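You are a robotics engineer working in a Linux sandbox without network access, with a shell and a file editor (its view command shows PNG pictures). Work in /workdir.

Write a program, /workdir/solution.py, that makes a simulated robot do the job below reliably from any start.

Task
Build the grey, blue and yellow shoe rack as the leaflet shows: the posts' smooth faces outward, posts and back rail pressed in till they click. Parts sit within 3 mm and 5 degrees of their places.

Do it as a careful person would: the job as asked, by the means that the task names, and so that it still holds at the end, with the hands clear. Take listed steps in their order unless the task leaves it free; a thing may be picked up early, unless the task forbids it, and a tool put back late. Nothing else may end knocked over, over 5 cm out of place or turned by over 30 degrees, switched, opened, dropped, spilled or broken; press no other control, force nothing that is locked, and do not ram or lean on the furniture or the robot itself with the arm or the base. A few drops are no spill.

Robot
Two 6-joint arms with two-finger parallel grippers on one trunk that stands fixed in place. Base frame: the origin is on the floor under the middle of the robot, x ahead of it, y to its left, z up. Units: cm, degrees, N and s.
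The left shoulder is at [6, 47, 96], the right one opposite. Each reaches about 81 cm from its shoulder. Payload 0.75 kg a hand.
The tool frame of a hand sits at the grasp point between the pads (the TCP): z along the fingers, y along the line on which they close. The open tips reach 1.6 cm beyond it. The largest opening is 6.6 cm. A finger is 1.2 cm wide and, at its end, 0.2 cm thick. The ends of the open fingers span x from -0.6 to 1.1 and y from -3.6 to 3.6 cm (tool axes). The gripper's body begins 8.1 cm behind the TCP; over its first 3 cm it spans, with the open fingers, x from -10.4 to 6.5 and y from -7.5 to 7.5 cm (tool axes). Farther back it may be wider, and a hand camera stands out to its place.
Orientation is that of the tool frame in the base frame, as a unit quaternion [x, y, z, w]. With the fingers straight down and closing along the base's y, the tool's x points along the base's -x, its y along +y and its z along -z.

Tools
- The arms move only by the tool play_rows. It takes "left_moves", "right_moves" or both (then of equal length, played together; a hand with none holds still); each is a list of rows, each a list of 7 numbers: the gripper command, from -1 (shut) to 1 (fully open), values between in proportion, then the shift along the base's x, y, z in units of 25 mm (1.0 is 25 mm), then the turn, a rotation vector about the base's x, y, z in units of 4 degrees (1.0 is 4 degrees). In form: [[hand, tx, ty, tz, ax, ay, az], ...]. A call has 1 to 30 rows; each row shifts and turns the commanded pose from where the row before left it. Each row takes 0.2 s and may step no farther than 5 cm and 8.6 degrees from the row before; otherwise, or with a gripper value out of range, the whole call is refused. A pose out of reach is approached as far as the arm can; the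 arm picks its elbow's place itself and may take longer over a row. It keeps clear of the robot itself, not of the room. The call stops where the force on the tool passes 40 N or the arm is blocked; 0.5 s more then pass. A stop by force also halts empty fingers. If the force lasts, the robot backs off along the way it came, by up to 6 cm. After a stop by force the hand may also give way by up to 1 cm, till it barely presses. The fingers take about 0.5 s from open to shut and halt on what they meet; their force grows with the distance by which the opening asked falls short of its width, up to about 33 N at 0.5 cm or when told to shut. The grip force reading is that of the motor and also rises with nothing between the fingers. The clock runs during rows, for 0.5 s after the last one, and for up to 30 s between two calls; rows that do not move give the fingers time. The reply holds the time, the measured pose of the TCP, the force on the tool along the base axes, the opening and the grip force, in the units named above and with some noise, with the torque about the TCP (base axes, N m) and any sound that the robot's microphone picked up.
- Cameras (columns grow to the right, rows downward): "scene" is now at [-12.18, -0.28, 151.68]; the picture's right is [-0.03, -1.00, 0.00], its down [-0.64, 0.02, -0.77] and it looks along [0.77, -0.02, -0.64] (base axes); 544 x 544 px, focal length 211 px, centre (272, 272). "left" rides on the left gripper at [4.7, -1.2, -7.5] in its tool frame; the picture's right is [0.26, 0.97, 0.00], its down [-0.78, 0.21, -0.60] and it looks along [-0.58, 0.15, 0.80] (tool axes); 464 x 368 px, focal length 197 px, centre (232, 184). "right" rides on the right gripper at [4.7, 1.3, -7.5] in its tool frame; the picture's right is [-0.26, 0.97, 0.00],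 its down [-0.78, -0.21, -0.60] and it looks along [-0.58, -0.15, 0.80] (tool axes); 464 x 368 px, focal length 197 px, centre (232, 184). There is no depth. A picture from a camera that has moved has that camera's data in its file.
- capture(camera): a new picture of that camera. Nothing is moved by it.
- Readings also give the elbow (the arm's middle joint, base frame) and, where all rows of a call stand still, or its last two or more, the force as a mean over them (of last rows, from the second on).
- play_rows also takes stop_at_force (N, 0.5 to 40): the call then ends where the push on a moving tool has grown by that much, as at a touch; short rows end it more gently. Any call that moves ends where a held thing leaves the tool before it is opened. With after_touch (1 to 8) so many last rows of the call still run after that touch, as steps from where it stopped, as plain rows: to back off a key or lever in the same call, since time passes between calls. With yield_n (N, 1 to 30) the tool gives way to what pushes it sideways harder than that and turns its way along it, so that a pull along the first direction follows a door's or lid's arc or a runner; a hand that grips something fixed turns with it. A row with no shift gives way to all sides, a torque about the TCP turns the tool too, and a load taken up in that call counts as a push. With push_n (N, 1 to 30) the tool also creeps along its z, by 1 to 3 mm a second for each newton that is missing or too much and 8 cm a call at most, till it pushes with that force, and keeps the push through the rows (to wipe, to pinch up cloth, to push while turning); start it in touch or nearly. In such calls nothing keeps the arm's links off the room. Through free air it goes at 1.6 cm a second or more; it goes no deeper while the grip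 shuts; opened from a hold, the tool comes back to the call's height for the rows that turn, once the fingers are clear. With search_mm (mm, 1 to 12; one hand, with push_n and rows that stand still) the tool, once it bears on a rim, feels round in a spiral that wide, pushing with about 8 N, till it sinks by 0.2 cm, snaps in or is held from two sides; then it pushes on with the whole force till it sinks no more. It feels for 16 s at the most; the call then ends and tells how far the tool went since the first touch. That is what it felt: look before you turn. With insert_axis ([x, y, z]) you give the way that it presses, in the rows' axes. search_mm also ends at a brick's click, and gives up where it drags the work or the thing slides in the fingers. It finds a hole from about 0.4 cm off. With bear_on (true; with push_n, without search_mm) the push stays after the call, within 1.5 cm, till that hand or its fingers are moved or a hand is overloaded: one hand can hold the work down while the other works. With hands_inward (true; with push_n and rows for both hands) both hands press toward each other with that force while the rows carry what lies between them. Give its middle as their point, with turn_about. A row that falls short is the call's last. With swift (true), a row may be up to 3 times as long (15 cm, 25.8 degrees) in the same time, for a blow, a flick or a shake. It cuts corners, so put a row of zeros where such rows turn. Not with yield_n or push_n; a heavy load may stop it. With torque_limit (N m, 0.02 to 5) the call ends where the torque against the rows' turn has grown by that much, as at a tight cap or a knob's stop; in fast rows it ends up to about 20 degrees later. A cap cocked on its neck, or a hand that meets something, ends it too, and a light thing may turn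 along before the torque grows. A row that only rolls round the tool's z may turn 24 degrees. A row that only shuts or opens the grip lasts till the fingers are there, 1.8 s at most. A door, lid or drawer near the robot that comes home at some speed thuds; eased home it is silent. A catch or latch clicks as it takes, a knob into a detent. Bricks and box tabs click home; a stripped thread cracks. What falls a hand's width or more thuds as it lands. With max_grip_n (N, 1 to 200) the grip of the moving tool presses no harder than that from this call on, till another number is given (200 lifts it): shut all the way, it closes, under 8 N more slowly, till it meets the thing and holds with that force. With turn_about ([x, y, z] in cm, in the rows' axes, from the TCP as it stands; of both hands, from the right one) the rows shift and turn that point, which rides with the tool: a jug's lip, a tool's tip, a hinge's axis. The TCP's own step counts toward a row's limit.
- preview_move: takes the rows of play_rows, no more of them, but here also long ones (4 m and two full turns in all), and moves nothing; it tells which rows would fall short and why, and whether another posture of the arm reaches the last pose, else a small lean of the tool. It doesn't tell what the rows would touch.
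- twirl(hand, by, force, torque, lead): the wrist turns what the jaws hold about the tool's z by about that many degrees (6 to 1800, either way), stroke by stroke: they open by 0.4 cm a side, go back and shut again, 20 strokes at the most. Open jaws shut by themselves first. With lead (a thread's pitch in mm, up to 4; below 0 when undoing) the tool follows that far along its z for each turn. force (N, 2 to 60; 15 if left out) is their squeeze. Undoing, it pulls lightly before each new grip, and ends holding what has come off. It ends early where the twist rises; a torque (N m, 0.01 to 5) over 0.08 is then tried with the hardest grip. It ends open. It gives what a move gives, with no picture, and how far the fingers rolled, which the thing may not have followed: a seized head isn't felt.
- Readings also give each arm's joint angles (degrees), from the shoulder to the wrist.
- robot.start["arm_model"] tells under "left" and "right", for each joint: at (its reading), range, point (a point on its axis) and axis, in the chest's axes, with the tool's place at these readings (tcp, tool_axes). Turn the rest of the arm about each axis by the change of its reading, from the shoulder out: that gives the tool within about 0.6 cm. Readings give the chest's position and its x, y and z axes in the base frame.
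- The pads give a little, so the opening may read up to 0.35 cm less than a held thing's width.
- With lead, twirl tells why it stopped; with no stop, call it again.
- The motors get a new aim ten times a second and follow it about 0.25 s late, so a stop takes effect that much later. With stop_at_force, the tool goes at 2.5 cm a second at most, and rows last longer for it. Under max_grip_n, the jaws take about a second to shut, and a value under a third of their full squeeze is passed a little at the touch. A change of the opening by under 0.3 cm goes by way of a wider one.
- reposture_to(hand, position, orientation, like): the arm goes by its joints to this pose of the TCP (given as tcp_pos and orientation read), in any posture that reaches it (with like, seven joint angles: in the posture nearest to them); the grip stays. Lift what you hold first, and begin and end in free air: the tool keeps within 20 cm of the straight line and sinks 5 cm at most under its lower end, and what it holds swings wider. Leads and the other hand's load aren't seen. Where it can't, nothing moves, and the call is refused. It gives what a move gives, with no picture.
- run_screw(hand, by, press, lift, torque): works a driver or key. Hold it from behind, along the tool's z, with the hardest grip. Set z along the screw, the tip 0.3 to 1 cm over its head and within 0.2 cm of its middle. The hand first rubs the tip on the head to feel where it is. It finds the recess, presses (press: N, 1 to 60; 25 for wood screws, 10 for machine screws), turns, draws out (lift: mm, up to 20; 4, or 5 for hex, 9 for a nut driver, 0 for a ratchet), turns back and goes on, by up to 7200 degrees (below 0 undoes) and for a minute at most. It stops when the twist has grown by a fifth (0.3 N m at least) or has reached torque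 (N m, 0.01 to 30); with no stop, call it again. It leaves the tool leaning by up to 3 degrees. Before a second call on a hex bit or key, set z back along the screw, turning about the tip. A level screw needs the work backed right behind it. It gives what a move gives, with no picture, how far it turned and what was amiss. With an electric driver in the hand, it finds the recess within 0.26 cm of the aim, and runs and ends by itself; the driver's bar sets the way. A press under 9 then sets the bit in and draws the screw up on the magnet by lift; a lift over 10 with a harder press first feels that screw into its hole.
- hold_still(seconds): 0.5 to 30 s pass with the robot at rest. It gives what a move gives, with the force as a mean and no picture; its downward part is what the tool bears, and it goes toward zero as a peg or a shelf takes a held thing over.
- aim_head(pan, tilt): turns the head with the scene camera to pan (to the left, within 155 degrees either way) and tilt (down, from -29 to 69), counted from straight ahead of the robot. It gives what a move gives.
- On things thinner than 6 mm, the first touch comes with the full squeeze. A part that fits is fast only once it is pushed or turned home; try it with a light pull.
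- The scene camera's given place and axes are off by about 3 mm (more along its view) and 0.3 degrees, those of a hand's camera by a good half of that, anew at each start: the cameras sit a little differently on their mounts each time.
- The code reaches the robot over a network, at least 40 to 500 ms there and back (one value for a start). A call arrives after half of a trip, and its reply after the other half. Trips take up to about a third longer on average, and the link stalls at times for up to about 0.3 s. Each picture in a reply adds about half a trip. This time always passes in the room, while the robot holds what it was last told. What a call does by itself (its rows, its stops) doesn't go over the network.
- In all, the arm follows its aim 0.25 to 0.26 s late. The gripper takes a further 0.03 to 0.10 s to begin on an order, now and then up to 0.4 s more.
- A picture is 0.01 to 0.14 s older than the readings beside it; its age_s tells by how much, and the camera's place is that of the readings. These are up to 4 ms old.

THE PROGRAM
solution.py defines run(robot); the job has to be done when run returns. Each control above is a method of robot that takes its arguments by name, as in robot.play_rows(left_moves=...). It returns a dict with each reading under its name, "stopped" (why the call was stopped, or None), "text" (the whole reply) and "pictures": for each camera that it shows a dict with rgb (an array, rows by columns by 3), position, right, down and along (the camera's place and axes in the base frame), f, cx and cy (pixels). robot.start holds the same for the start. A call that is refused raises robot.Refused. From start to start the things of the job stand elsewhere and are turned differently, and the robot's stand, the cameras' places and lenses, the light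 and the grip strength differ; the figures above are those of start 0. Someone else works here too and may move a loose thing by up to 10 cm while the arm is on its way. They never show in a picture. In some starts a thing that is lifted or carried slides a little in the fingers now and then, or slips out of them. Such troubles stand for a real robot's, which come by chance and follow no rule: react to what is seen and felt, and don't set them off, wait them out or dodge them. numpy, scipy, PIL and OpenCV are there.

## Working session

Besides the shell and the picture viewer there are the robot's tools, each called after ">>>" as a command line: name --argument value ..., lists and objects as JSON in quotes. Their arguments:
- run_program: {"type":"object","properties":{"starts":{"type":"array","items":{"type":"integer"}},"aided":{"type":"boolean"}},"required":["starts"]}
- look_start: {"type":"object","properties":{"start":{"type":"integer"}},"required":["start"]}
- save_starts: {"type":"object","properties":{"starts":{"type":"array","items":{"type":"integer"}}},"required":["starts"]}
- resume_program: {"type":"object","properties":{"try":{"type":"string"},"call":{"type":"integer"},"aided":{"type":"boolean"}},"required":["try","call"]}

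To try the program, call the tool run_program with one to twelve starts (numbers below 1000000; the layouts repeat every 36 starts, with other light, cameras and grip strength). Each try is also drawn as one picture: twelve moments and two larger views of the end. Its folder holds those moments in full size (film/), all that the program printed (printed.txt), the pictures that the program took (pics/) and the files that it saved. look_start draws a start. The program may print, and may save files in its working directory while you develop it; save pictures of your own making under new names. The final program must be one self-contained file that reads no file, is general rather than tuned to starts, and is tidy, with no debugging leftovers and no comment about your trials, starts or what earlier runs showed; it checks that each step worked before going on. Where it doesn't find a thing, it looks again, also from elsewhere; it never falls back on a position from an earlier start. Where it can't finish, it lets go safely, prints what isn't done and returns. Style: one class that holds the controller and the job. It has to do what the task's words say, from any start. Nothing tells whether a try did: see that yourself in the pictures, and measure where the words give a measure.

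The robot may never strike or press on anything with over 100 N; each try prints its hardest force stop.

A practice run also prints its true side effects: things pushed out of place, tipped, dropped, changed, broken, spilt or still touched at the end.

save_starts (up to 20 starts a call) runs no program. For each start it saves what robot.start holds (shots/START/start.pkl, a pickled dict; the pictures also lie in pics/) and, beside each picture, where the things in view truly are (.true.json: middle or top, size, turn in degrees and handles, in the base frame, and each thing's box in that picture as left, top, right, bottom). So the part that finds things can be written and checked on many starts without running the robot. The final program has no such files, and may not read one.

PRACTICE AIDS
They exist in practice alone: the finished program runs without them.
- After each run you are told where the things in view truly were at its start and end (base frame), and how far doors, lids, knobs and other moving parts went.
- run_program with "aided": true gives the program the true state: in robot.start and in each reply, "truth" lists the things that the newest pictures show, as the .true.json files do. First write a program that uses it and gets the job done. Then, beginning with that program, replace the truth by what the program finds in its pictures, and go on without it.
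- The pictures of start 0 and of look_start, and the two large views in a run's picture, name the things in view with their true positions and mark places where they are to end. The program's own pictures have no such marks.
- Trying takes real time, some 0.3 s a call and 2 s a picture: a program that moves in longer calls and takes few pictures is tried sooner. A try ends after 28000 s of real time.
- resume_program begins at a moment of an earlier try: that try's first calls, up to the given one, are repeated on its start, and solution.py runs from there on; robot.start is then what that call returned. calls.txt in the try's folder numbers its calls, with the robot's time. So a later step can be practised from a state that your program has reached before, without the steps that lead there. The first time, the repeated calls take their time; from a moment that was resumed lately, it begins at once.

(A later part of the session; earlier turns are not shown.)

```bash
cd /workdir && wc -l src/*.py dev/tail.py dev/x11.py && cat dev/mk.sh dev/x11.py dev/tail.py
```

```text
   208 src/a_geom.py
   340 src/b_see.py
   150 src/c_arm.py
   270 src/d_kit.py
   300 src/e_core.py
   148 src/f_plan.py
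   121 src/g_hands.py
   145 src/h_fit.py
   121 src/i_survey.py
   128 src/j_find.py
   256 src/k_base.py
   135 dev/tail.py
     7 dev/x11.py
  2329 total
#!/bin/bash
# mk.sh experiment-file : build a development solution.py
cd /workdir; cat src/*.py dev/tail.py "$@" > solution.py; python3 -c "import ast;ast.parse(open('solution.py').read())"
class Exp(Dev):
    def go(s):
        if not s.resume: s.survey(); s.errors()
        else: s.recover()
        s.build()
        for h in SIDES: s.park(h)
        print('built')


# ================================================================ development aids
import pickle, time, os, traceback
np.set_printoptions(precision=2, suppress=True, linewidth=170)
cv2.setNumThreads(1)
import sys, types
sys.modules['recmod'] = types.ModuleType('recmod'); sys.modules['recmod'].Rec = Rec; Rec.__module__ = 'recmod'
DOWN = np.diag([-1., 1, -1])


class Recorder:
    def __init__(s, robot):
        s.robot, s.start, s.calls, s.Refused = robot, robot.start, [], robot.Refused
        s.truth = {}; s.alltruth = []; s.note(robot.start)
    def note(s, r):
        if r.get('truth'):
            s.truth = r['truth']
            for t in s.truth:
                if 'centre' in t and not any(t['name'] == u['name'] and norm(np.subtract(t['centre'], u['centre'])) < .3 for u in s.alltruth): s.alltruth.append(t)
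    def __getattr__(s, name):
        def call(**k):
            r = getattr(s.robot, name)(**k); s.note(r)
            s.calls.append((name, k, {a: ({c: {x: y for x, y in p.items() if x != 'rgb'} for c, p in b.items()} if a == 'pictures' else b) for a, b in r.items()}))
            return r
        return call


def extra(reply):
    return ' | '.join(l for l in reply['text'].split('\n') if not l.startswith(('left_', 'right_', 'chest', 'head pan', 'time_s', 'left joints', 'right joints')))


def draw(v, items, sc=1, gam=0.8):
    im = (255 * (v.rgb[:, :, ::-1] / 255.) ** gam).astype(np.uint8)
    im[v.free < 0.5] //= 2
    im = cv2.resize(im, None, fx=sc, fy=sc, interpolation=cv2.INTER_CUBIC)
    for body, T, col in items:
        s = outline(v, body, T, 3 / sc); X, uv, n, _ = placed(v, T, s, np.zeros(3))
        p = np.round((uv[s.kind != 1] + 0.5) * sc - 0.5).astype(int); im[p[:, 1], p[:, 0]] = col
    return im


class Dev(ShoeRackJob):
    pics = deep = True
    def __init__(s, robot):
        s.seen = []; s.t0 = time.process_time(); s.view_items = None
        s.states = {}; s.n0 = 0
        if s.resume:
            s.robot, s.rng = Recorder(robot), np.random.default_rng(1); s.n0 = s.resume[1]
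            s.load(pickle.load(open('/workdir/runs/%s/log.pkl' % s.resume[0], 'rb'))['states'][s.resume[1]]); s.reply = robot.start
        else: super().__init__(Recorder(robot))
    resume = None
    def state(s):
        keep = {k: v for k, v in vars(s).items() if k not in ('robot', 'rng', 'seen', 't0', 'view_items', 'states', 'n0', 'reply', 'log')}
        heavy = [(n, {k: vars(n).pop(k) for k in ('shape', 'solid', 'picture') if k in vars(n)}) for n in s.nodes]
        out = pickle.dumps(keep)
        for n, h in heavy: vars(n).update(h)
        return out
    def load(s, state):
        vars(s).update(pickle.loads(state))
        for t in s.things.values():
            t.shape, t.solid = KINDS[t.kind].shape, KINDS[t.kind].solid
            vars(t).setdefault('failed_grips', np.zeros(0, int)); vars(t).setdefault('misses', 0)
    def mark(s, *a):
        s.states[s.n()] = s.state(); s.log('MARK', *a)
    def n(s): return len(s.robot.calls) + s.n0
    def sight(s, view, things, *a, **k):
        out = super().sight(view, things, *a, **k)
        arm = view.eye.parent
        s.seen.append(dict(n=s.n(), cam=view.eye.name.split()[0], T=view.T, post=s.pose(view.eye), mount=view.eye.mount, grey=view.eye.grey,
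                           arms={h: (a.q, a.side, a.width, a.held and a.held.name) for h, a in s.arms.items()},
                           sights=[dict(name=x.body.name, T=x.T, expected=x.expected, pivot=x.pivot, info=x.info, pull=x.pull, support=x.support, count=x.count, holes=x.holes) for x in out]))
        if s.pics:
            items = [(x.body, x.T, (0, 0, 255) if x.support >= .55 else (255, 0, 255)) for x in out]
            s.view_items = items + (s.view_items[1] if s.view_items and s.view_items[0] is view else []); im = draw(view, s.view_items); s.view_items = (view, s.view_items)
            os.makedirs('dbg', exist_ok=True); cv2.imwrite('dbg/%03d.jpg' % s.n(), im, [cv2.IMWRITE_JPEG_QUALITY, 92])
        return out
    def log(s, *a):
        with open('notes.txt', 'a') as f: print('[%d]' % s.n(), *a, file=f)
    def look(s, camera, *things):
        if s.deep: s.states[-s.n() - 1] = (camera, [t.name for t in things], s.state())
        out = super().look(camera, *things)
        s.log('look', camera, *['%s n%d s%.2f d%s' % (x.body.name, x.count, x.support, twist_to(x.expected, x.T, x.pivot).round(1).tolist()) for x in out])
        return out
    def play(s, moves, **o):
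        try: return super().play(moves, **o)
        finally:
            if extra(s.reply) or s.reply['stopped']: s.log('play', *moves, o, extra(s.reply)[:220])
    def take(s, thing, step):
        g = grips_of(thing.kind); T = s.pose(thing) @ step.tool
        s.log('take', step.hand, thing.name, g.T[step.grip][:3, 3].round(1), g.T[step.grip][:3, 2].round(1), g.width[step.grip], 'at', T[:3, 3].round(), T[:3, 2].round(1))
        try: super().take(thing, step)
        finally: s.log('  width', s.arms[step.hand].width)
    def mount(s, parts, *a): s.mark('mount', parts[0].name); s.dump(True); super().mount(parts, *a)
    def lay_shelf(s, shelf, *a): s.mark('lay', shelf.name); super().lay_shelf(shelf, *a)
    def place_base(s): s.mark('base'); super().place_base()
    def set_aside(s, t): s.mark('aside', t.name); super().set_aside(t)
    def press_in(s, part, *a): s.mark('press', part.name); super().press_in(part, *a)
    def travel(s, hand, T, *a):
        try: super().travel(hand, T, *a)
        except Trouble as e:
            if 'no way' in str(e):
                arm = s.arms[hand]; sol = s.solids([hand, arm.held and arm.held.name]); sol['keep'] = s.keep_out(); sol['table'] = boxes([(25, 120, -110, 110, 0, s.unseen)]); sol['body'] = boxes([(-40, 22, -62, 62, 0, 84), (-40, -4, -18, 18, 84, 165)])
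                for q in (arm.q, joints_for(hand, T)):
                    r = {n: room_for(hand, q[None], s.riders(hand), so)[0] for n, so in sol.items()}; s.log('   noway', links(hand, q).T[:3, 3].round(), q.round(), {n: round(float(v), 1) for n, v in r.items() if v < 2.5})
            raise
    def recover(s): s.mark('recover'); super().recover()
    def snap(s, camera):
        v = super().snap(camera)
        if s.pics: os.makedirs('dbg', exist_ok=True); cv2.imwrite('dbg/%03d.png' % s.n(), v.rgb[:, :, ::-1].astype(np.uint8))
        return v
    def dump(s, quiet=False):
        pickle.dump(dict(calls=s.robot.calls, seen=s.seen, states=s.states, n0=s.n0, things={n: s.pose(t) for n, t in s.things.items()}), open('log.pkl', 'wb'))
        quiet or print('cpu %.0f s, %d calls, time %.0f' % (time.process_time() - s.t0, s.n(), s.reply['time_s']))
    def errors(s):
        tr = s.robot.alltruth; b = [t for t in tr if t['name'] == 'rack parts board']
        if not b: return
        off = np.r_[s.board.T[:2, 3] - b[0]['centre'][:2], s.board.T[2, 3] - 74.9]
        for th in s.things.values():
            if th.kind in ('corner post', 'rail') and th.known and norm(th.T[:3, 3] - HOLDERS[th.name][:3, 3]) > .5:
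                c = apply(s.pose(th), {'corner post': (-2.0, 0, 6.49), 'rail': (0, -1.85, 1.53)}[th.kind]) - off
                t = min([t for t in tr if t['name'].replace('back ', '') in th.name], key=lambda t: norm(c - t['centre']))
                s.log('ERR', th.name, '%.1f tilt %.0f/%d yaw %.0f/%d' % (norm(c - t['centre']), tilt_of(s.pose(th)), t['tilt'], yaw_of(s.pose(th)), t['yaw']))
    def keep(s, views, name='views.pkl'):
        out = [dict(rgb=v.rgb.astype(np.uint8), free=v.free > .5, eye=v.eye.name.split()[0], **{k: getattr(v, k) for k in ('T', 'f', 'centre', 'size', 'screens', 'on_board', 'doubt')}) for v in views]
        pickle.dump(dict(views=out, state=s.state(), truth=s.robot.alltruth), open(name, 'wb'))


def run(robot):
    job = Exp(robot)
    try:
        job.go()
    except Exception:
        job.log(traceback.format_exc()[-1500:]); print(traceback.format_exc().split('\n')[-2])
    job.dump()
```

```bash
cd /workdir && cat src/a_geom.py src/c_arm.py src/d_kit.py
```

```text
from functools import cache, lru_cache
from types import SimpleNamespace

import cv2
import numpy as np
from scipy.linalg import block_diag
from scipy.ndimage import gaussian_filter
from scipy.sparse.csgraph import dijkstra
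from scipy.spatial.transform import Rotation

EX, EY, EZ = np.eye(3)


class Trouble(Exception):
    """A step did not work out."""


class Rec(SimpleNamespace):
    """A plain record, told from others by identity."""
    __eq__, __ne__, __hash__ = object.__eq__, object.__ne__, object.__hash__


# ---------------------------------------------------------------- poses

def rot(vector):
    """Rotation matrix of a rotation vector in degrees."""
    return cv2.Rodrigues(np.radians(np.asarray(vector, float)))[0]


def rotvec(matrix):
    return Rotation.from_matrix(matrix[:3, :3]).as_rotvec(degrees=True)


def frame(position=(0, 0, 0), rotation=None):
    """Pose matrices (any leading shape) of positions and rotations."""
    position, rotation = np.asarray(position, float), np.eye(3) if rotation is None else rotation
    T = np.zeros(np.broadcast_shapes(position.shape[:-1], rotation.shape[:-2]) + (4, 4))
    T[..., :3, :3], T[..., :3, 3], T[..., 3, 3] = rotation, position, 1
    return T


def upright(x, y, z, yaw=0.0):
    return frame((x, y, z), rot((0, 0, yaw)))


def inv(T):
    back = np.swapaxes(T[..., :3, :3], -1, -2)
    return frame(-(back @ T[..., :3, 3:])[..., 0], back)


def apply(T, points):
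    """Points moved by a pose; a stack of poses gives a stack of point sets."""
    shift = T[:3, 3] if T.ndim == 2 else T[..., None, :3, 3]
    return np.asarray(points, float) @ np.swapaxes(T[..., :3, :3], -1, -2) + shift


def moved(T, shift=(0, 0, 0), turn=(0, 0, 0), about=None):
    """T shifted and turned along the base axes; the turn is about its origin or the given point."""
    pivot = T[:3, 3] if about is None else np.asarray(about, float)
    R = rot(turn)
    return frame(pivot + R @ (T[:3, 3] - pivot) + shift, R @ T[:3, :3])


def gap(A, B):
    """Shift (cm) and turn (degrees) that take pose A to pose B, in the base axes."""
    return B[:3, 3] - A[:3, 3], rotvec(B[:3, :3] @ A[:3, :3].T)


def between(A, B, share):
    shift, turn = gap(A, B)
    return moved(A, share * shift, share * turn)


def norm(v):
    return np.linalg.norm(v, axis=-1)


def unit(v):
    v = np.asarray(v, float)
    return v / np.maximum(norm(v), 1e-12)[..., None]


def yaw_of(T):
    return np.degrees(np.arctan2(T[1, 0] - T[0, 1], T[0, 0] + T[1, 1]))


def tilt_of(T):
    return np.degrees(np.arccos(np.clip(T[2, 2], -1, 1)))


def wrap(angle):
    return (angle + 180) % 360 - 180


# ---------------------------------------------------------------- meshes

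def loft(rings):
    """Closed surface through a stack of rings; ring points i and -1-i face each other."""
    rings = np.asarray(rings, float)
    n, m = rings.shape[:2]
    faces = []
    for k in range(n - 1):
        for i in range(m):
            a, b = k * m + i, k * m + (i + 1) % m
            faces += [(a, b, b + m), (a, b + m, a + m)]
    top = (n - 1) * m
    for i in range(m // 2 - 1):
        a, b, c, d = i, i + 1, m - 2 - i, m - 1 - i
        faces += [(a, c, b), (a, d, c), (top + a, top + b, top + c), (top + a, top + c, top + d)]
    V, F = rings.reshape(-1, 3), np.array(faces)
    if np.einsum('ij,ij', V[F[:, 0]], np.cross(V[F[:, 1]], V[F[:, 2]])) < 0:
        F = F[:, ::-1]
    return V, F


def prism(outline, z0, z1):
    return loft([[(x, y, z) for x, y in outline] for z in (z0, z1)])


def block(x0, x1, y0, y1, z0, z1):
    return prism([(x0, y0), (x1, y0), (x1, y1), (x0, y1)], z0, z1)


def mesh(pieces, marks=()):
    """Triangles with their edges; marks are outlines of dark openings, counter-clockwise from outside."""
    starts = np.cumsum([0] + [len(v) for v, _ in pieces])
    V = np.vstack([v for v, _ in pieces])
    F = np.vstack([f + s for (_, f), s in zip(pieces, starts)])
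    N = unit(np.cross(V[F[:, 1]] - V[F[:, 0]], V[F[:, 2]] - V[F[:, 0]]))
    owner = {(a, b): k for k, f in enumerate(F.tolist()) for a, b in zip(f, f[1:] + f[:1])}
    E = np.array([(a, b, k, owner[b, a]) for (a, b), k in owner.items() if a < b])
    left, right = N[E[:, 2]], N[E[:, 3]]
    bend = np.sum(left * right, 1)
    convex = np.sum(np.cross(left, right) * (V[E[:, 1]] - V[E[:, 0]]), 1) > 0
    keep = convex & (bend < 0.99999)
    ends, left, right, sharp = V[E[keep, :2]], left[keep], right[keep], bend[keep] < 0.6
    index = E[keep, :2]
    is_mark = np.zeros(len(ends), bool)
    for outline in marks:
        P = np.asarray(outline, float)
        up = np.tile(unit(np.cross(P[1] - P[0], P[2] - P[1])), (len(P), 1))
        ids = len(V) + np.arange(len(P))
        V = np.vstack([V, P])
        index = np.vstack([index, np.column_stack([ids, np.roll(ids, -1)])])
        left, right = np.vstack([left, up]), np.vstack([right, up])
        sharp, is_mark = np.append(sharp, [True] * len(P)), np.append(is_mark, [True] * len(P))
    return Rec(V=V, F=F, N=N, index=index, left=left, right=right, sharp=sharp, mark=is_mark,
               middle=(V.min(0) + V.max(0)) / 2)


# ---------------------------------------------------------------- solids: sets of boxes, for clearance and shadows

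def boxes(bounds, T=np.eye(4)):
    """Boxes from rows (x0, x1, y0, y1, z0, z1) given in the frame T."""
    bounds = np.array(bounds, float).reshape(-1, 3, 2)
    return Rec(T=T @ frame(bounds.mean(2)), half=np.abs(np.diff(bounds)[..., 0]) / 2)


def joined(solids):
    return Rec(T=np.concatenate([s.T for s in solids]), half=np.concatenate([s.half for s in solids]))


def carried(T, solid, grow=0.0):
    return Rec(T=T @ solid.T, half=solid.half + grow)


def beads(solid, least=0.3):
    """Spheres (x, y, z, radius) that fill a solid."""
    found = []
    for T, half in zip(solid.T, solid.half):
        radius = max(half.min(), least)
        span = np.maximum(half - 0.9 * radius, 0)
        axes = [np.linspace(-s, s, int(np.ceil(s / radius - 0.3)) + 1) if s > 0.3 * radius else [0] for s in span]
        points = apply(T, np.stack(np.meshgrid(*axes), -1).reshape(-1, 3))
        found.append(np.column_stack([points, np.full(len(points), radius)]))
    return np.vstack(found)


def clearance(points, radii, solid, limit=4.0):
    """Least distance (up to the limit) between each set of spheres, points[k], and a solid."""
    flat = points.reshape(-1, 3).astype(np.float32)
    radii = np.broadcast_to(radii, points.shape[:-1]).reshape(-1).astype(np.float32)
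    reach = np.einsum('kij,kj->ki', np.abs(solid.T[:, :3, :3]), solid.half) + limit + radii.max()
    low, high = solid.T[:, :3, 3] - reach, solid.T[:, :3, 3] + reach
    least, (x, y, z) = np.full(len(flat), limit, np.float32), np.ascontiguousarray(flat.T)
    for k in np.flatnonzero(np.all((low < (x.max(), y.max(), z.max())) & (high > (x.min(), y.min(), z.min())), 1)):
        (x0, y0, z0), (x1, y1, z1) = low[k].tolist(), high[k].tolist()
        near = np.flatnonzero((z < z1) & (y > y0) & (y < y1) & (x > x0) & (x < x1) & (z > z0))
        out = np.abs(solid.T[k, :3, :3].T @ (flat[near] - solid.T[k, :3, 3]).T) - solid.half[k, :, None]
        distance = np.sqrt(np.sum(np.maximum(out, 0) ** 2, 0)) + np.minimum(out.max(0), 0)
        least[near] = np.minimum(least[near], distance - radii[near])
    return least.reshape(points.shape[:-1]).min(-1)


def shadowed(eye, points, solid, allowance=0.4):
    """Which points a solid hides from the eye; what lies just within its surface doesn't count."""
    rays = points - eye
    length = norm(rays)
    offset = solid.T[:, :3, 3] - eye
    along = offset @ (rays / length[:, None]).T
    k, i = np.nonzero(np.sum(offset ** 2, 1)[:, None] - along ** 2 < np.sum(solid.half ** 2, 1)[:, None])
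    start = -np.einsum('ki,kij->kj', offset, solid.T[:, :3, :3])[k]
    step = np.einsum('ki,kij->kj', rays[i], solid.T[k, :3, :3]) + 1e-9
    a, b = (-solid.half[k] - start) / step, (solid.half[k] - start) / step
    enter, leave = np.minimum(a, b).max(1), np.maximum(a, b).min(1)
    hidden = np.zeros(len(points), bool)
    hidden[i[(enter < leave) & (leave > 0) & (enter < 1 - allowance / length[i])]] = True
    return hidden


# ---------------------------------------------------------------- the arms

SIDES = {'left': -1, 'right': 1}
UPPER, FORE, HAND = np.array([5.95, 0, 30.0]), 30.0, 19.98
# The wrist is kept bent to one side, so that every tool pose has one posture.
LOW = np.array([-80, -75, 42, -172, 12, -172.0])
HIGH = np.array([115, 68, 168, 172, 122, 172.0])


def other(hand):
    return 'left' if hand == 'right' else 'right'


def shoulder(hand):
    return np.array([6.0, -47.0 * SIDES[hand], 96.0])


def spin(axis, angle):
    """Rotation matrices about a coordinate axis for an array of angles in degrees."""
    angle = np.radians(angle)
    R = np.zeros(np.shape(angle) + (3, 3))
    i, j = (axis + 1) % 3, (axis + 2) % 3
    R[..., axis, axis] = 1
    R[..., i, i] = R[..., j, j] = np.cos(angle)
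    R[..., j, i] = np.sin(angle)
    R[..., i, j] = -R[..., j, i]
    return R


def links(hand, q):
    """Joint axes, joint places, elbow, wrist and tool pose for joint angles (any leading shape)."""
    q, s = np.asarray(q, float), SIDES[hand]
    waist = spin(2, s * q[..., 0])
    upper = waist @ spin(1, q[..., 1])
    fore = upper @ spin(1, q[..., 2])
    rolled = fore @ spin(2, s * q[..., 3])
    tool = rolled @ spin(1, q[..., 4]) @ spin(2, s * q[..., 5])
    elbow = shoulder(hand) + upper @ UPPER
    wrist = elbow + FORE * fore[..., 2]
    base = np.broadcast_to(shoulder(hand), elbow.shape)
    axes = np.stack([s * waist[..., 2], waist[..., 1], waist[..., 1], s * fore[..., 2], rolled[..., 1], s * tool[..., 2]], -2)
    places = np.stack([base, base, elbow, wrist, wrist, wrist], -2)
    return Rec(axes=axes, places=places, elbow=elbow, wrist=wrist, T=frame(wrist + HAND * tool[..., 2], tool))


def joints_for(hand, T):
    """Joint angles for tool poses (any leading shape); see slack for whether they can be taken."""
    s, R = SIDES[hand], T[..., :3, :3]
    w = T[..., :3, 3] - HAND * R[..., 2] - shoulder(hand)
    upper, offset = norm(UPPER), np.arctan2(UPPER[0], UPPER[2])
    bend = np.arccos(np.clip((norm(w) ** 2 - upper ** 2 - FORE ** 2) / (2 * upper * FORE), -1, 1))
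    waist = np.degrees(np.arctan2(w[..., 1], w[..., 0]))
    lift = np.arctan2(norm(w[..., :2]), w[..., 2]) - np.arctan2(FORE * np.sin(bend), upper + FORE * np.cos(bend))
    M = np.swapaxes(spin(2, waist) @ spin(1, np.degrees(lift + bend)), -1, -2) @ R
    rest = np.degrees([lift - offset, bend + offset, s * np.arctan2(M[..., 1, 2], M[..., 0, 2]),
                       np.arccos(np.clip(M[..., 2, 2], -1, 1)), s * np.arctan2(M[..., 2, 1], -M[..., 2, 0])])
    return np.stack([s * waist, *rest], -1)


def slack(q):
    """Degrees left to the nearest limit; below zero the posture is out of reach."""
    return np.minimum(q - LOW, HIGH - q).min(-1)


def hand_solid(hand, width):
    """Fingers, gripper body and cameras in the tool frame."""
    finger = np.array([(-0.6, 1.05, 0, 0.5, 0.4, 1.6), (-1.15, 1.45, 0, 1.0, -1.0, 0.4), (-1.7, 2.0, 0, 1.6, -2.8, -1.0),
                       (-2.5, 2.6, 0.2, 2.4, -8.1, -2.8)]) + (0, 0, width / 2, width / 2, 0, 0)
    y = 1.3 * SIDES[hand]
    return boxes([*finger, *finger * (1, 1, -1, -1, 1, 1), (-2.3, 2.3, -7.5, 7.5, -11.3, -8.1), (-11.5, -2.3, -2.4, 2.4, -14, -8.6),
                  (2.3, 6.7, y - 1.6, y + 1.6, -10.2, -7.1), (-3, 3, -3, 3, -22.5, -11.3)])


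def limb_solid(hand, q):
    """Forearm and upper arm in the base frame."""
    arm = links(hand, q)
    fore = np.column_stack([np.cross(arm.axes[1], unit(arm.wrist - arm.elbow)), arm.axes[1], unit(arm.wrist - arm.elbow)])
    upper = np.column_stack([np.cross(arm.axes[1], unit(arm.elbow - shoulder(hand))), arm.axes[1], unit(arm.elbow - shoulder(hand))])
    return joined([boxes((-3, 3, -3.5, 3.5, -3, 32), frame(arm.elbow, fore)), boxes((-5, 4, -5, 5, 0, 33), frame(shoulder(hand), upper))])


def whole_arm(hand, T, width, grow=0.0):
    return joined([carried(T, hand_solid(hand, width), grow), limb_solid(hand, joints_for(hand, T))])


def room_for(hand, q, spheres, solid, limit=4.0):
    """Clearance from a solid of the arm at the postures q; spheres are those that ride with the tool."""
    arm = links(hand, q)
    along = np.linspace(0, 1, 9)[:, None]
    points = np.concatenate([apply(arm.T, spheres[:, :3]), arm.elbow[:, None] + along * (arm.wrist - arm.elbow)[:, None]], 1)
    return clearance(points, np.r_[spheres[:, 3], np.full(9, 3.8)], solid, limit)


def strides(a, b, length):
    """Postures from a to b, so spaced that nothing on the arm goes much farther than length between two."""
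    count = int(np.ceil(norm((b - a) * (0.9, 0.9, 0.7, 0.35, 0.45, 0.25)) / length))
    return np.linspace(a, b, max(count, 1) + 1)


def route(hand, start, goal, room, rng, trials=1500):
    """Postures that lead from start to goal with clearance, or None; room(q) gives the clearance of postures.
    Two trees grow toward each other; the clearance asked for is less near tight ends, and shrinks if they fail to meet."""
    ends, weights, margin = np.array([start, goal]), np.array([0.9, 0.9, 0.7, 0.3, 0.4, 0.2]), 2.5
    tight = np.minimum(room(ends), margin) - 0.35

    def advance(a, b):
        """The free part of the straight way from a to b, and whether that is all of it."""
        q = strides(a, b, 1.5)
        for first in range(0, len(q), 16):
            some = q[first:first + 16]
            free = room(some) >= np.minimum(margin, (tight + 0.1 * np.maximum(norm((some[:, None] - ends) * weights) - 2, 0)).min(1))
            if not free.all():
                return q[:first + free.argmin()], False
        return q, True

    def grow(tree, target):
        """Add a branch toward the target. Gives the way to its end from the root, and whether it got there."""
        way = tree[norm((np.array([way[-1] for way in tree]) - target) * weights).argmin()]
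        q, arrived = advance(way[-1], target)
        if arrived or len(q) > 3:
            tree.append(way + [q[-1 if arrived else -2]])
            return tree[-1], arrived
        return None, False

    trees = [[start]], [[goal]]
    for trial in range(trials):
        margin, own, far = max(2.5 - 0.5 * (trial // 150), 1.0), trees[trial % 2], trees[1 - trial % 2]
        target = own[rng.integers(len(own))][-1]
        if not trial:
            target = goal
        elif rng.uniform() < 0.6:
            size = rng.uniform(0.15, 1)
            T = links(hand, target).T @ frame(-12 * size * rng.uniform() * EZ)
            target = joints_for(hand, moved(T, size * (rng.normal(size=3) * 7 + (-3, 0, 16)), size * rng.normal(size=3) * 12))
        else:
            target = target + rng.uniform() * (far[rng.integers(len(far))][-1] - target) + rng.normal(size=6) * 9 / weights
        way, _ = grow(own, np.clip(target, LOW + 2, HIGH - 2) if trial else target)
        rest, met = grow(far, way[-1]) if way else (None, False)
        if met:
            stops = (way + rest[-2::-1])[::-1 if trial % 2 else 1]
            for _ in range(2):
                marks = np.vstack([strides(a, b, 14)[:-1] for a, b in zip(stops, stops[1:])] + [goal])
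                stops, k = [start], 0
                while k < len(marks) - 1:
                    k = next(i for i in range(len(marks) - 1, k, -1) if i == k + 1 or advance(marks[k], marks[i])[1])
                    stops.append(marks[k])
            return stops
    return None


# ---------------------------------------------------------------- the kit
# A post has its origin at the foot, on the middle of its smooth face, x outward and z up. A shelf has its origin on
# the middle of its top, y toward the back. The rail has its origin at the foot of its back, the board on its top.

TABLE = 74.0
WIDE, DEEP, ROUND, THICK = 12.52, 13.02, 2.70, 1.7
POST, PEG, WALL, RAIL = 13.13, 1.46, 0.76, 4.45
LEVELS = POST * np.array([0, 0.012, 0.035, 0.07, 0.11, 0.16, 0.25, 0.45, 0.62, 0.74, 0.82, 0.88, 0.93, 0.965, 0.988, 1])
STANDING = np.array([[1, 0, 0], [0, 0, 1], [0, -1, 0.0]])


def bend(along, depth, radius):
    """Plan of the points that lie so far along, and so deep under, a flat or rounded face."""
    along, depth = np.broadcast_arrays(np.asarray(along, float), depth)
    if not radius:
        return np.stack([-depth, along], -1)
    angle = np.clip(along / radius, -np.pi / 4, np.pi / 4)
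    extra, r = along - angle * radius, radius - depth
    return np.stack([r * np.cos(angle) - extra * np.sin(angle) - radius, r * np.sin(angle) + extra * np.cos(angle)], -1)


def face_at(along, radius):
    """Frame on such a face, x outward."""
    return upright(*bend(along, 0.0, radius), 0, np.clip(np.degrees(along / radius), -45, 45) if radius else 0)


def level(T, plan, z=0.0):
    return apply(T, np.column_stack([plan, np.full(len(plan), z)]))


def oblong(T, half, near, far):
    return level(T, [(-near, -half), (-near, half), (-far, half), (-far, -half)])


def corner_site(side, back=DEEP):
    cut = ROUND * (1 - np.sqrt(0.5))
    return upright(side * (WIDE - cut), back - cut, 0, 90 - 45 * side)


def side_site(side):
    return upright(side * WIDE, -5.51, 0, 90 - 90 * side)


def post_shape(radius, widths, peg, tabs):
    rings = []
    for z, width in zip(LEVELS, widths):
        arc = np.linspace(-1, 1, 7) * min(radius * np.pi / 4, width - 0.05) if radius else []
        along = np.r_[-width, arc, width]
        rings.append(level(np.eye(4), np.vstack([bend(along, 0.0, radius), bend(along, WALL, radius)[::-1]]), z))
    pegs = [prism(oblong(face_at(s, radius), 0.555, 0.28, 0.65)[:, :2], -PEG, 0) for s in (-peg, peg)]
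    return mesh([loft(rings), *pegs, *[prism(oblong(face_at(s, radius), 0.56, 0.25, 0.63)[:, :2], POST, 14.44) for s in tabs]])


def shelf_shape():
    def ring(inset, z):
        corner = level(corner_site(1), bend(np.linspace(-1, 1, 7) * ROUND * np.pi / 4, inset, ROUND), z)
        return np.vstack([corner, (corner * (-1, 1, 1))[::-1], corner * (-1, -1, 1), (corner * (1, -1, 1))[::-1]])
    holes = [oblong(site, 0.63, 0.24, 0.75) for side in (1, -1) for s in (1, -1)
             for site in (corner_site(side) @ face_at(2.16 * s, ROUND), side_site(side) @ face_at(1.55 * s, 0))]
    return mesh([loft([ring(-0.08, -THICK), ring(-0.08, -0.3), ring(0.0, 0)])], holes)


def rail_shape():
    def ring(z):
        along = np.r_[-3.03, np.linspace(-1, 1, 7) * ROUND * np.pi / 4]
        outer, inner = (level(corner_site(1, 0), bend(along, depth, ROUND), z) for depth in (0.0, WALL))
        return np.vstack([outer, (outer * (-1, 1, 1))[::-1], inner * (-1, 1, 1), inner[::-1]])
    pegs = [prism(oblong(corner_site(side, 0) @ face_at(2.17 * s, ROUND), 0.555, 0.28, 0.65)[:, :2], -PEG, 0)
            for side in (1, -1) for s in (1, -1)]
    return mesh([loft([ring(0), ring(RAIL)]), *pegs])


def corner_solid(T, spans):
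    """A rounded wall from rows (half its length, from z, to z)."""
    solids = [boxes((-WALL - 0.05, 0, -0.85, 0.85, spans[0][1], spans[-1][2]), T)]
    for s in (1, -1):
        solids += [boxes((-WALL, 0, -1.0 * s, (width - 1.8) * s, z0, z1), T @ face_at(1.8 * s, ROUND)) for width, z0, z1 in spans]
    return joined(solids)


def board_blocks():
    holders = [(x - 3.58, x + 3.58, y - 2.98, y + 2.98, 0, 1.67) for x in (-10.5, 0.5) for y in (21.9, 30.9, -21.07, -30.07)]
    bars = [(-11, 3, *sorted((y + 0.96 * s, y + 2.13 * s)), 0, 4.96) for y in (40.5, -40.5) for s in (1, -1)]
    return [(-17, 17, -44, 44, -0.75, 0), *holders, *bars, (7.78, 8.53, -39.7, -13.8, 0, 0.46), (12.3, 13.06, -39.7, -13.8, 0, 2.48)]


# Where the board's holders take the parts.
HOLDERS = {
    **{f'{colour} corner post {k + 1}': upright(x + 0.35, -21.85 - 9 * k, 1.71, -45) for colour, x in (('grey', -10.5), ('blue', 0.5)) for k in (0, 1)},
    **{f'{colour} side post {k + 1}': upright(x, 21 + 9 * k, 1.71, -90) for colour, x in (('grey', -10.5), ('blue', 0.5)) for k in (0, 1)},
    'blue shelf': frame((-4, 41.35, 13.1), STANDING), 'yellow shelf': frame((-4, -39.65, 13.1), STANDING),
    'yellow rail': upright(12.0, -26.5, 1.47, -90)}

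KINDS = {
    'side post': Rec(
        shape=post_shape(0, [3.29, 3.29, 2.64, 2.18, 1.91, 1.63, 1.55, 1.51, 1.56, 1.71, 1.99, 2.35, 2.78, 3.22, 3.78, 3.78],
                         1.54, (-3.09, 0, 3.09)),
        solid=boxes([(-WALL, 0, -w, w, z0, z1) for w, z0, z1 in ((2.1, -PEG, 11), (3.2, 0, 0.8), (2.7, 11, 12.3), (3.7, 12.3, 14.44))])),
    'corner post': Rec(
        shape=post_shape(ROUND, [3.05, 3.05, 2.64, 2.31, 2.14, 2.02, 1.97, 1.97, 1.99, 2.05, 2.14, 2.31, 2.62, 3.07, 3.7, 3.7], 2.175, (0,)),
        solid=joined([corner_solid(np.eye(4), ((2.9, -PEG, 0.8), (2.05, 0.8, 11.7), (3.5, 11.7, POST))), boxes((-WALL, 0, -0.6, 0.6, POST, 14.44))])),
    'shelf': Rec(shape=shelf_shape(), solid=boxes([(-12.6, 12.6, -11.6, 11.6, -THICK, 0), (-11.1, 11.1, -13.1, 13.1, -THICK, 0)])),
    'rail': Rec(shape=rail_shape(), solid=joined([boxes((-10.2, 10.2, -WALL, 0, 0, RAIL)),
                                                  *[corner_solid(corner_site(side, 0), ((3.0, -PEG, RAIL),)) for side in (1, -1)]])),
    'board': Rec(shape=mesh([block(*bounds) for bounds in board_blocks()]), solid=boxes(board_blocks())),
}


def grip_set(rows):
    """Grips from rows (point, way of the fingers, closing line, width, cost to hold, cost to press in), each both ways up."""
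    rows = [(frame(point, np.column_stack([np.cross(s * closing, way), s * closing, way])), *rest)
            for point, way, closing, *rest in rows for s in (1, -1)]
    return Rec(**dict(zip(('T', 'width', 'hold', 'press'), map(np.array, zip(*rows)))))


def leaning(pitch, toward):
    """The way straight down, swung by pitch degrees toward a level direction."""
    return np.sin(np.radians(pitch)) * toward - np.cos(np.radians(pitch)) * EZ


def side_post_grips():
    rows = [((-0.4, 0, 11.8), -EZ, EX, 0.8, 0, 0)]
    for s in (1, -1):
        rows += [((-0.4, 0, 11.8), leaning(s * pitch, EY), EX, 0.8, pitch / 60, pitch / 40) for pitch in (15, 30, 45)]
        rows += [((-0.4, 1.6 * s, 12.2), leaning(-s * pitch, EY), EX, 0.8, 0.2 + pitch / 90, 0.3 + pitch / 60) for pitch in (20, 40, 55, 70, 90)]
        for z in (2.8, 5.2, 8.0):
            rows += [((-0.38, 0, z), leaning(s * pitch, EY), EX, 0.8, 0.2, 0.8) for pitch in (35, 50, 70, 90, 110, 130)]
        for z in (4.0, 6.8):
            rows += [((-0.38, 0, z), leaning(s * pitch, EX), EY, 3.2, 0.9, 1.6) for pitch in (45, 60, 75, 90, 110, 130)]
            for pitch in (65, 90, 115):
                way = leaning(s * pitch, EX)
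                rows.append(((-0.38 + 0.45 * s, 0, z) - (1.6 + 0.6 * abs(way[2])) * way, way, EY, 3.2, 3.0, 5))
    return grip_set(rows)


def corner_post_grips():
    rows = [((-0.4, 0, 12.5), leaning(pitch, EY), EX, 0.8, abs(pitch) / 60, abs(pitch) / 40) for pitch in (-10, 0, 10)]
    for s in (1, -1):
        for z in (2.8, 5.2, 8.0):
            rows += [((-0.63, 0.3 * s, z), leaning(s * pitch, EY), EX, 1.3, 0.6, 1.2) for pitch in (60, 75, 90, 110, 130)]
        # The wall near one edge, and the flat wings at the head.
        for along, z, pitches, width, hold in ((1.0, 3.0, (50, 70, 90, 110, 130), 1.0, 1.2), (1.0, 9.0, (50, 70, 90, 110, 130), 1.0, 1.2),
                                               (2.9, 12.5, (0, 25, 50, 70, 90, 115), 0.8, 1.4)):
            face = face_at(along * s, ROUND)
            for pitch in pitches:
                way = leaning(-s * pitch, face[:3, 1])
                rows.append((apply(face, (-0.45, 0, z)) - 0.7 * way, way, face[:3, 0], width, hold, hold + 1.6))
        for z in (3.2, 6.0, 8.8):
            rows += [((-0.8, 0, z), leaning(s * pitch, EX), EY, 3.6, 0.6, 1.3) for pitch in (45, 60, 75, 90, 110, 130)]
            for pitch in (50, 70, 90, 110, 130):
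                way = leaning(s * pitch, EX)
                rows.append(((0.05 if s > 0 else -1.75, 0, z) - 1.6 * way - 0.6 * s * abs(way[2]) * EX, way, EY, 3.6, 1.0 + abs(pitch - 90) / 60, 2.5))
    return grip_set(rows)


def shelf_grips():
    rows = []
    for k in range(4):
        T = upright(0, 0, -THICK / 2, 90 * k)
        out, half = (WIDE, DEEP) if k % 2 == 0 else (DEEP, WIDE)
        for along in (-9.5, -5.0, -1.5, 1.5, 5.0, 9.5):
            for swing in (-45, -22, 0, 22, 45):
                if along * swing >= 0 or abs(along) < 9:
                    rows.append((apply(T, (out - 1.6, along, 0)), T[:3, :3] @ rot((0, 0, swing)) @ -EX, EZ, THICK,
                                 abs(along) / 12 + abs(swing) / 90, abs(along) / 12 + abs(swing) / 90))
    return grip_set(rows)


def rail_grips():
    rows = []
    for x in (-7.5, -4, 0, 4, 7.5):
        for pitch in (-60, -45, -30, -15, 0, 15, 30, 45, 60, 150, 180, 210):
            rows.append(((x, -WALL / 2, 2.7 if pitch < 90 else 1.8), leaning(pitch, EX), EY, 0.8, abs(x) / 10 + min(abs(pitch), 60) / 120,
                         abs(x) / 3 + abs(pitch) / 60))
    rows += [((x, -WALL / 2, 4.3), leaning(pitch, EX), EY, 0.8, 1.5, 2 + abs(x) / 3) for x in (-5, 0, 5) for pitch in (-20, 0, 20)]
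    for s in (1, -1):
        # The turned-in ends, and the wall from edge to edge.
        for pitch in (-60, -40, -20, 0, 20, 40, 60, 90, 120, 140, 160, 180):
            way = leaning(pitch, EY)
            rows.append(((s * (WIDE - WALL / 2), -2.75, RAIL / 2) - (0.5 + 0.6 * abs(way[2])) * way, way, EX, 0.8, 1.6, 9))
        for x in (-6.5, 0, 6.5):
            for pitch in (-35, 0, 35):
                way = rot((0, 0, pitch)) @ (s * EY)
                rows.append(((x, 0.05 if s > 0 else -1.6, RAIL / 2) - (1.6 + 0.6 * abs(way[0])) * way, way, EZ, RAIL, 3.0 if s > 0 else 1.4, 9))
    return grip_set(rows)


KINDS['side post'].grips, KINDS['corner post'].grips = side_post_grips(), corner_post_grips()
KINDS['shelf'].grips, KINDS['rail'].grips = shelf_grips(), rail_grips()
OPENING, BACK = 2.2, 4.5


def backed(T, distance):
    return T @ frame((0, 0, -distance))


@cache
def hand_spheres(hand, width):
    return beads(hand_solid(hand, width))


def opening_for(width):
    return min(round(width + OPENING, 1), 6.6)


def room_beside(grips, T, width):
    """How far the open hand keeps, in each of the grips, from another hand that holds the part at T."""
    return clearance(grips.swept, grips.radii, carried(T, hand_solid('right', opening_for(width))), 2.0).min(1)


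def hand_points(tools, widths):
    """Spheres of the open hand on its way to each of the tool poses: their places and radii."""
    spheres = np.array([hand_spheres('left', opening_for(width)) for width in widths])
    return np.stack([apply(backed(tools, back), spheres[..., :3]) for back in (0, 2, BACK)], 1), spheres[:, None, :, 3]


@cache
def grips_of(kind):
    """The grips of a kind in which the open hand keeps off the part, and which pairs leave room for both hands."""
    grips = KINDS[kind].grips
    grips = select(grips, clearance(*hand_points(grips.T, grips.width), KINDS[kind].solid).min(1) > 0.15)
    swept, grips.radii = hand_points(grips.T, grips.width)
    grips.swept = swept[:, ::2]
    room = np.array([room_beside(grips, T, width) for T, width in zip(grips.T, grips.width)])
    grips.apart = np.minimum(room, room.T)
    return grips


@cache
def picks_of(kind, daring):
    """Tool poses for taking a resting part. It may be met at a slant round its long axis, since it rolls straight as the
    fingers shut; daring ones are also swung and shifted along the pads."""
    grips, axis, rng, picks = grips_of(kind), KINDS[kind].spine[:3, 2], np.random.default_rng(0), []
    most = {'shelf': 0, 'rail': 58}.get(kind, 36)
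    for slant in np.linspace(-most, most, 41 if daring else 2 * round(most / 12) + 1):
        slants = slant * (np.abs(grips.T[:, :3, 1] @ axis) < 0.5)
        along, swing, twist, aside, back = daring * rng.uniform((-1.2, -14, -9, -0.6, 0), (1.2, 14, 9, 0.6, 0.45), (len(slants), 5)).T
        along *= np.abs(grips.T[:, :3, 1] @ axis) < 0.3
        tools = np.array([moved(T @ moved(np.eye(4), (0, y, -b), (0, s, t), 0.8 * EZ), a * axis, angle * axis, apply(T, 0.8 * EZ))
                          for T, angle, a, s, t, y, b in zip(grips.T, slants, along, swing, twist, aside, back)])
        clear = (clearance(*hand_points(tools, grips.width), KINDS[kind].solid).min(1) > 0.15) & (daring | (slants == slant))
        cost = (slants / 24) ** 2 + 0.3 * np.abs(along) + 2 * back + (twist / 9) ** 2 + 2 * aside ** 2
        picks += [(k, tools[k], grips.width[k], cost[k]) for k in np.flatnonzero(clear)]
    return Rec(**dict(zip(('grip', 'T', 'width', 'cost'), map(np.array, zip(*picks)))))


def entry_of(kind, way, lean):
    """How a part goes into its holes: it leans and is drawn along the way, with the tip of a peg lowest."""
    pegs = KINDS[kind].shape.V[KINDS[kind].shape.V[:, 2] < -1]
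    lowest = pegs @ lean > (pegs @ lean).max() - 0.02
    return Rec(way=unit(way), turn=np.cross(EZ, lean), tip=pegs[lowest].mean(0))


def leant(entry, height):
    """Pose against its place of a part about to enter, with the tip at that height over the shelf."""
    return moved(np.eye(4), (PEG + height) * EZ - LEAD * entry.way, entry.turn, entry.tip)


LEAD = 0.4
KINDS['corner post'].entries = [entry_of('corner post', (-1, 0, 0), (-12, 0, 0))]
KINDS['side post'].entries = [entry_of('side post', (-1, s, 0), (-10, 9 * s, 0)) for s in (1, -1)]
KINDS['rail'].entries = [entry_of('rail', (s, -1, 0), (3 * s, -10, 0)) for s in (1, -1)]
for name in ('corner post', 'side post'):
    KINDS[name].telling = [(-0.5, y, z) for y in (-1.6, 1.6) for z in (0.3, 0.3, 2, 2, 5, 9)]
    KINDS[name].spine, KINDS[name].length = frame((-0.6, 0, 6.6)), 14.0
KINDS['rail'].spine, KINDS['rail'].length = frame((0, -0.6, 2.2), rot((0, 90, 0))), 23.0
KINDS['shelf'].spine = np.eye(4)
KINDS['rail'].telling = [(x, y, z) for x, y in ((-12, -3), (-9, 0), (9, 0), (12, -3)) for z in (0.3, 3)]
```

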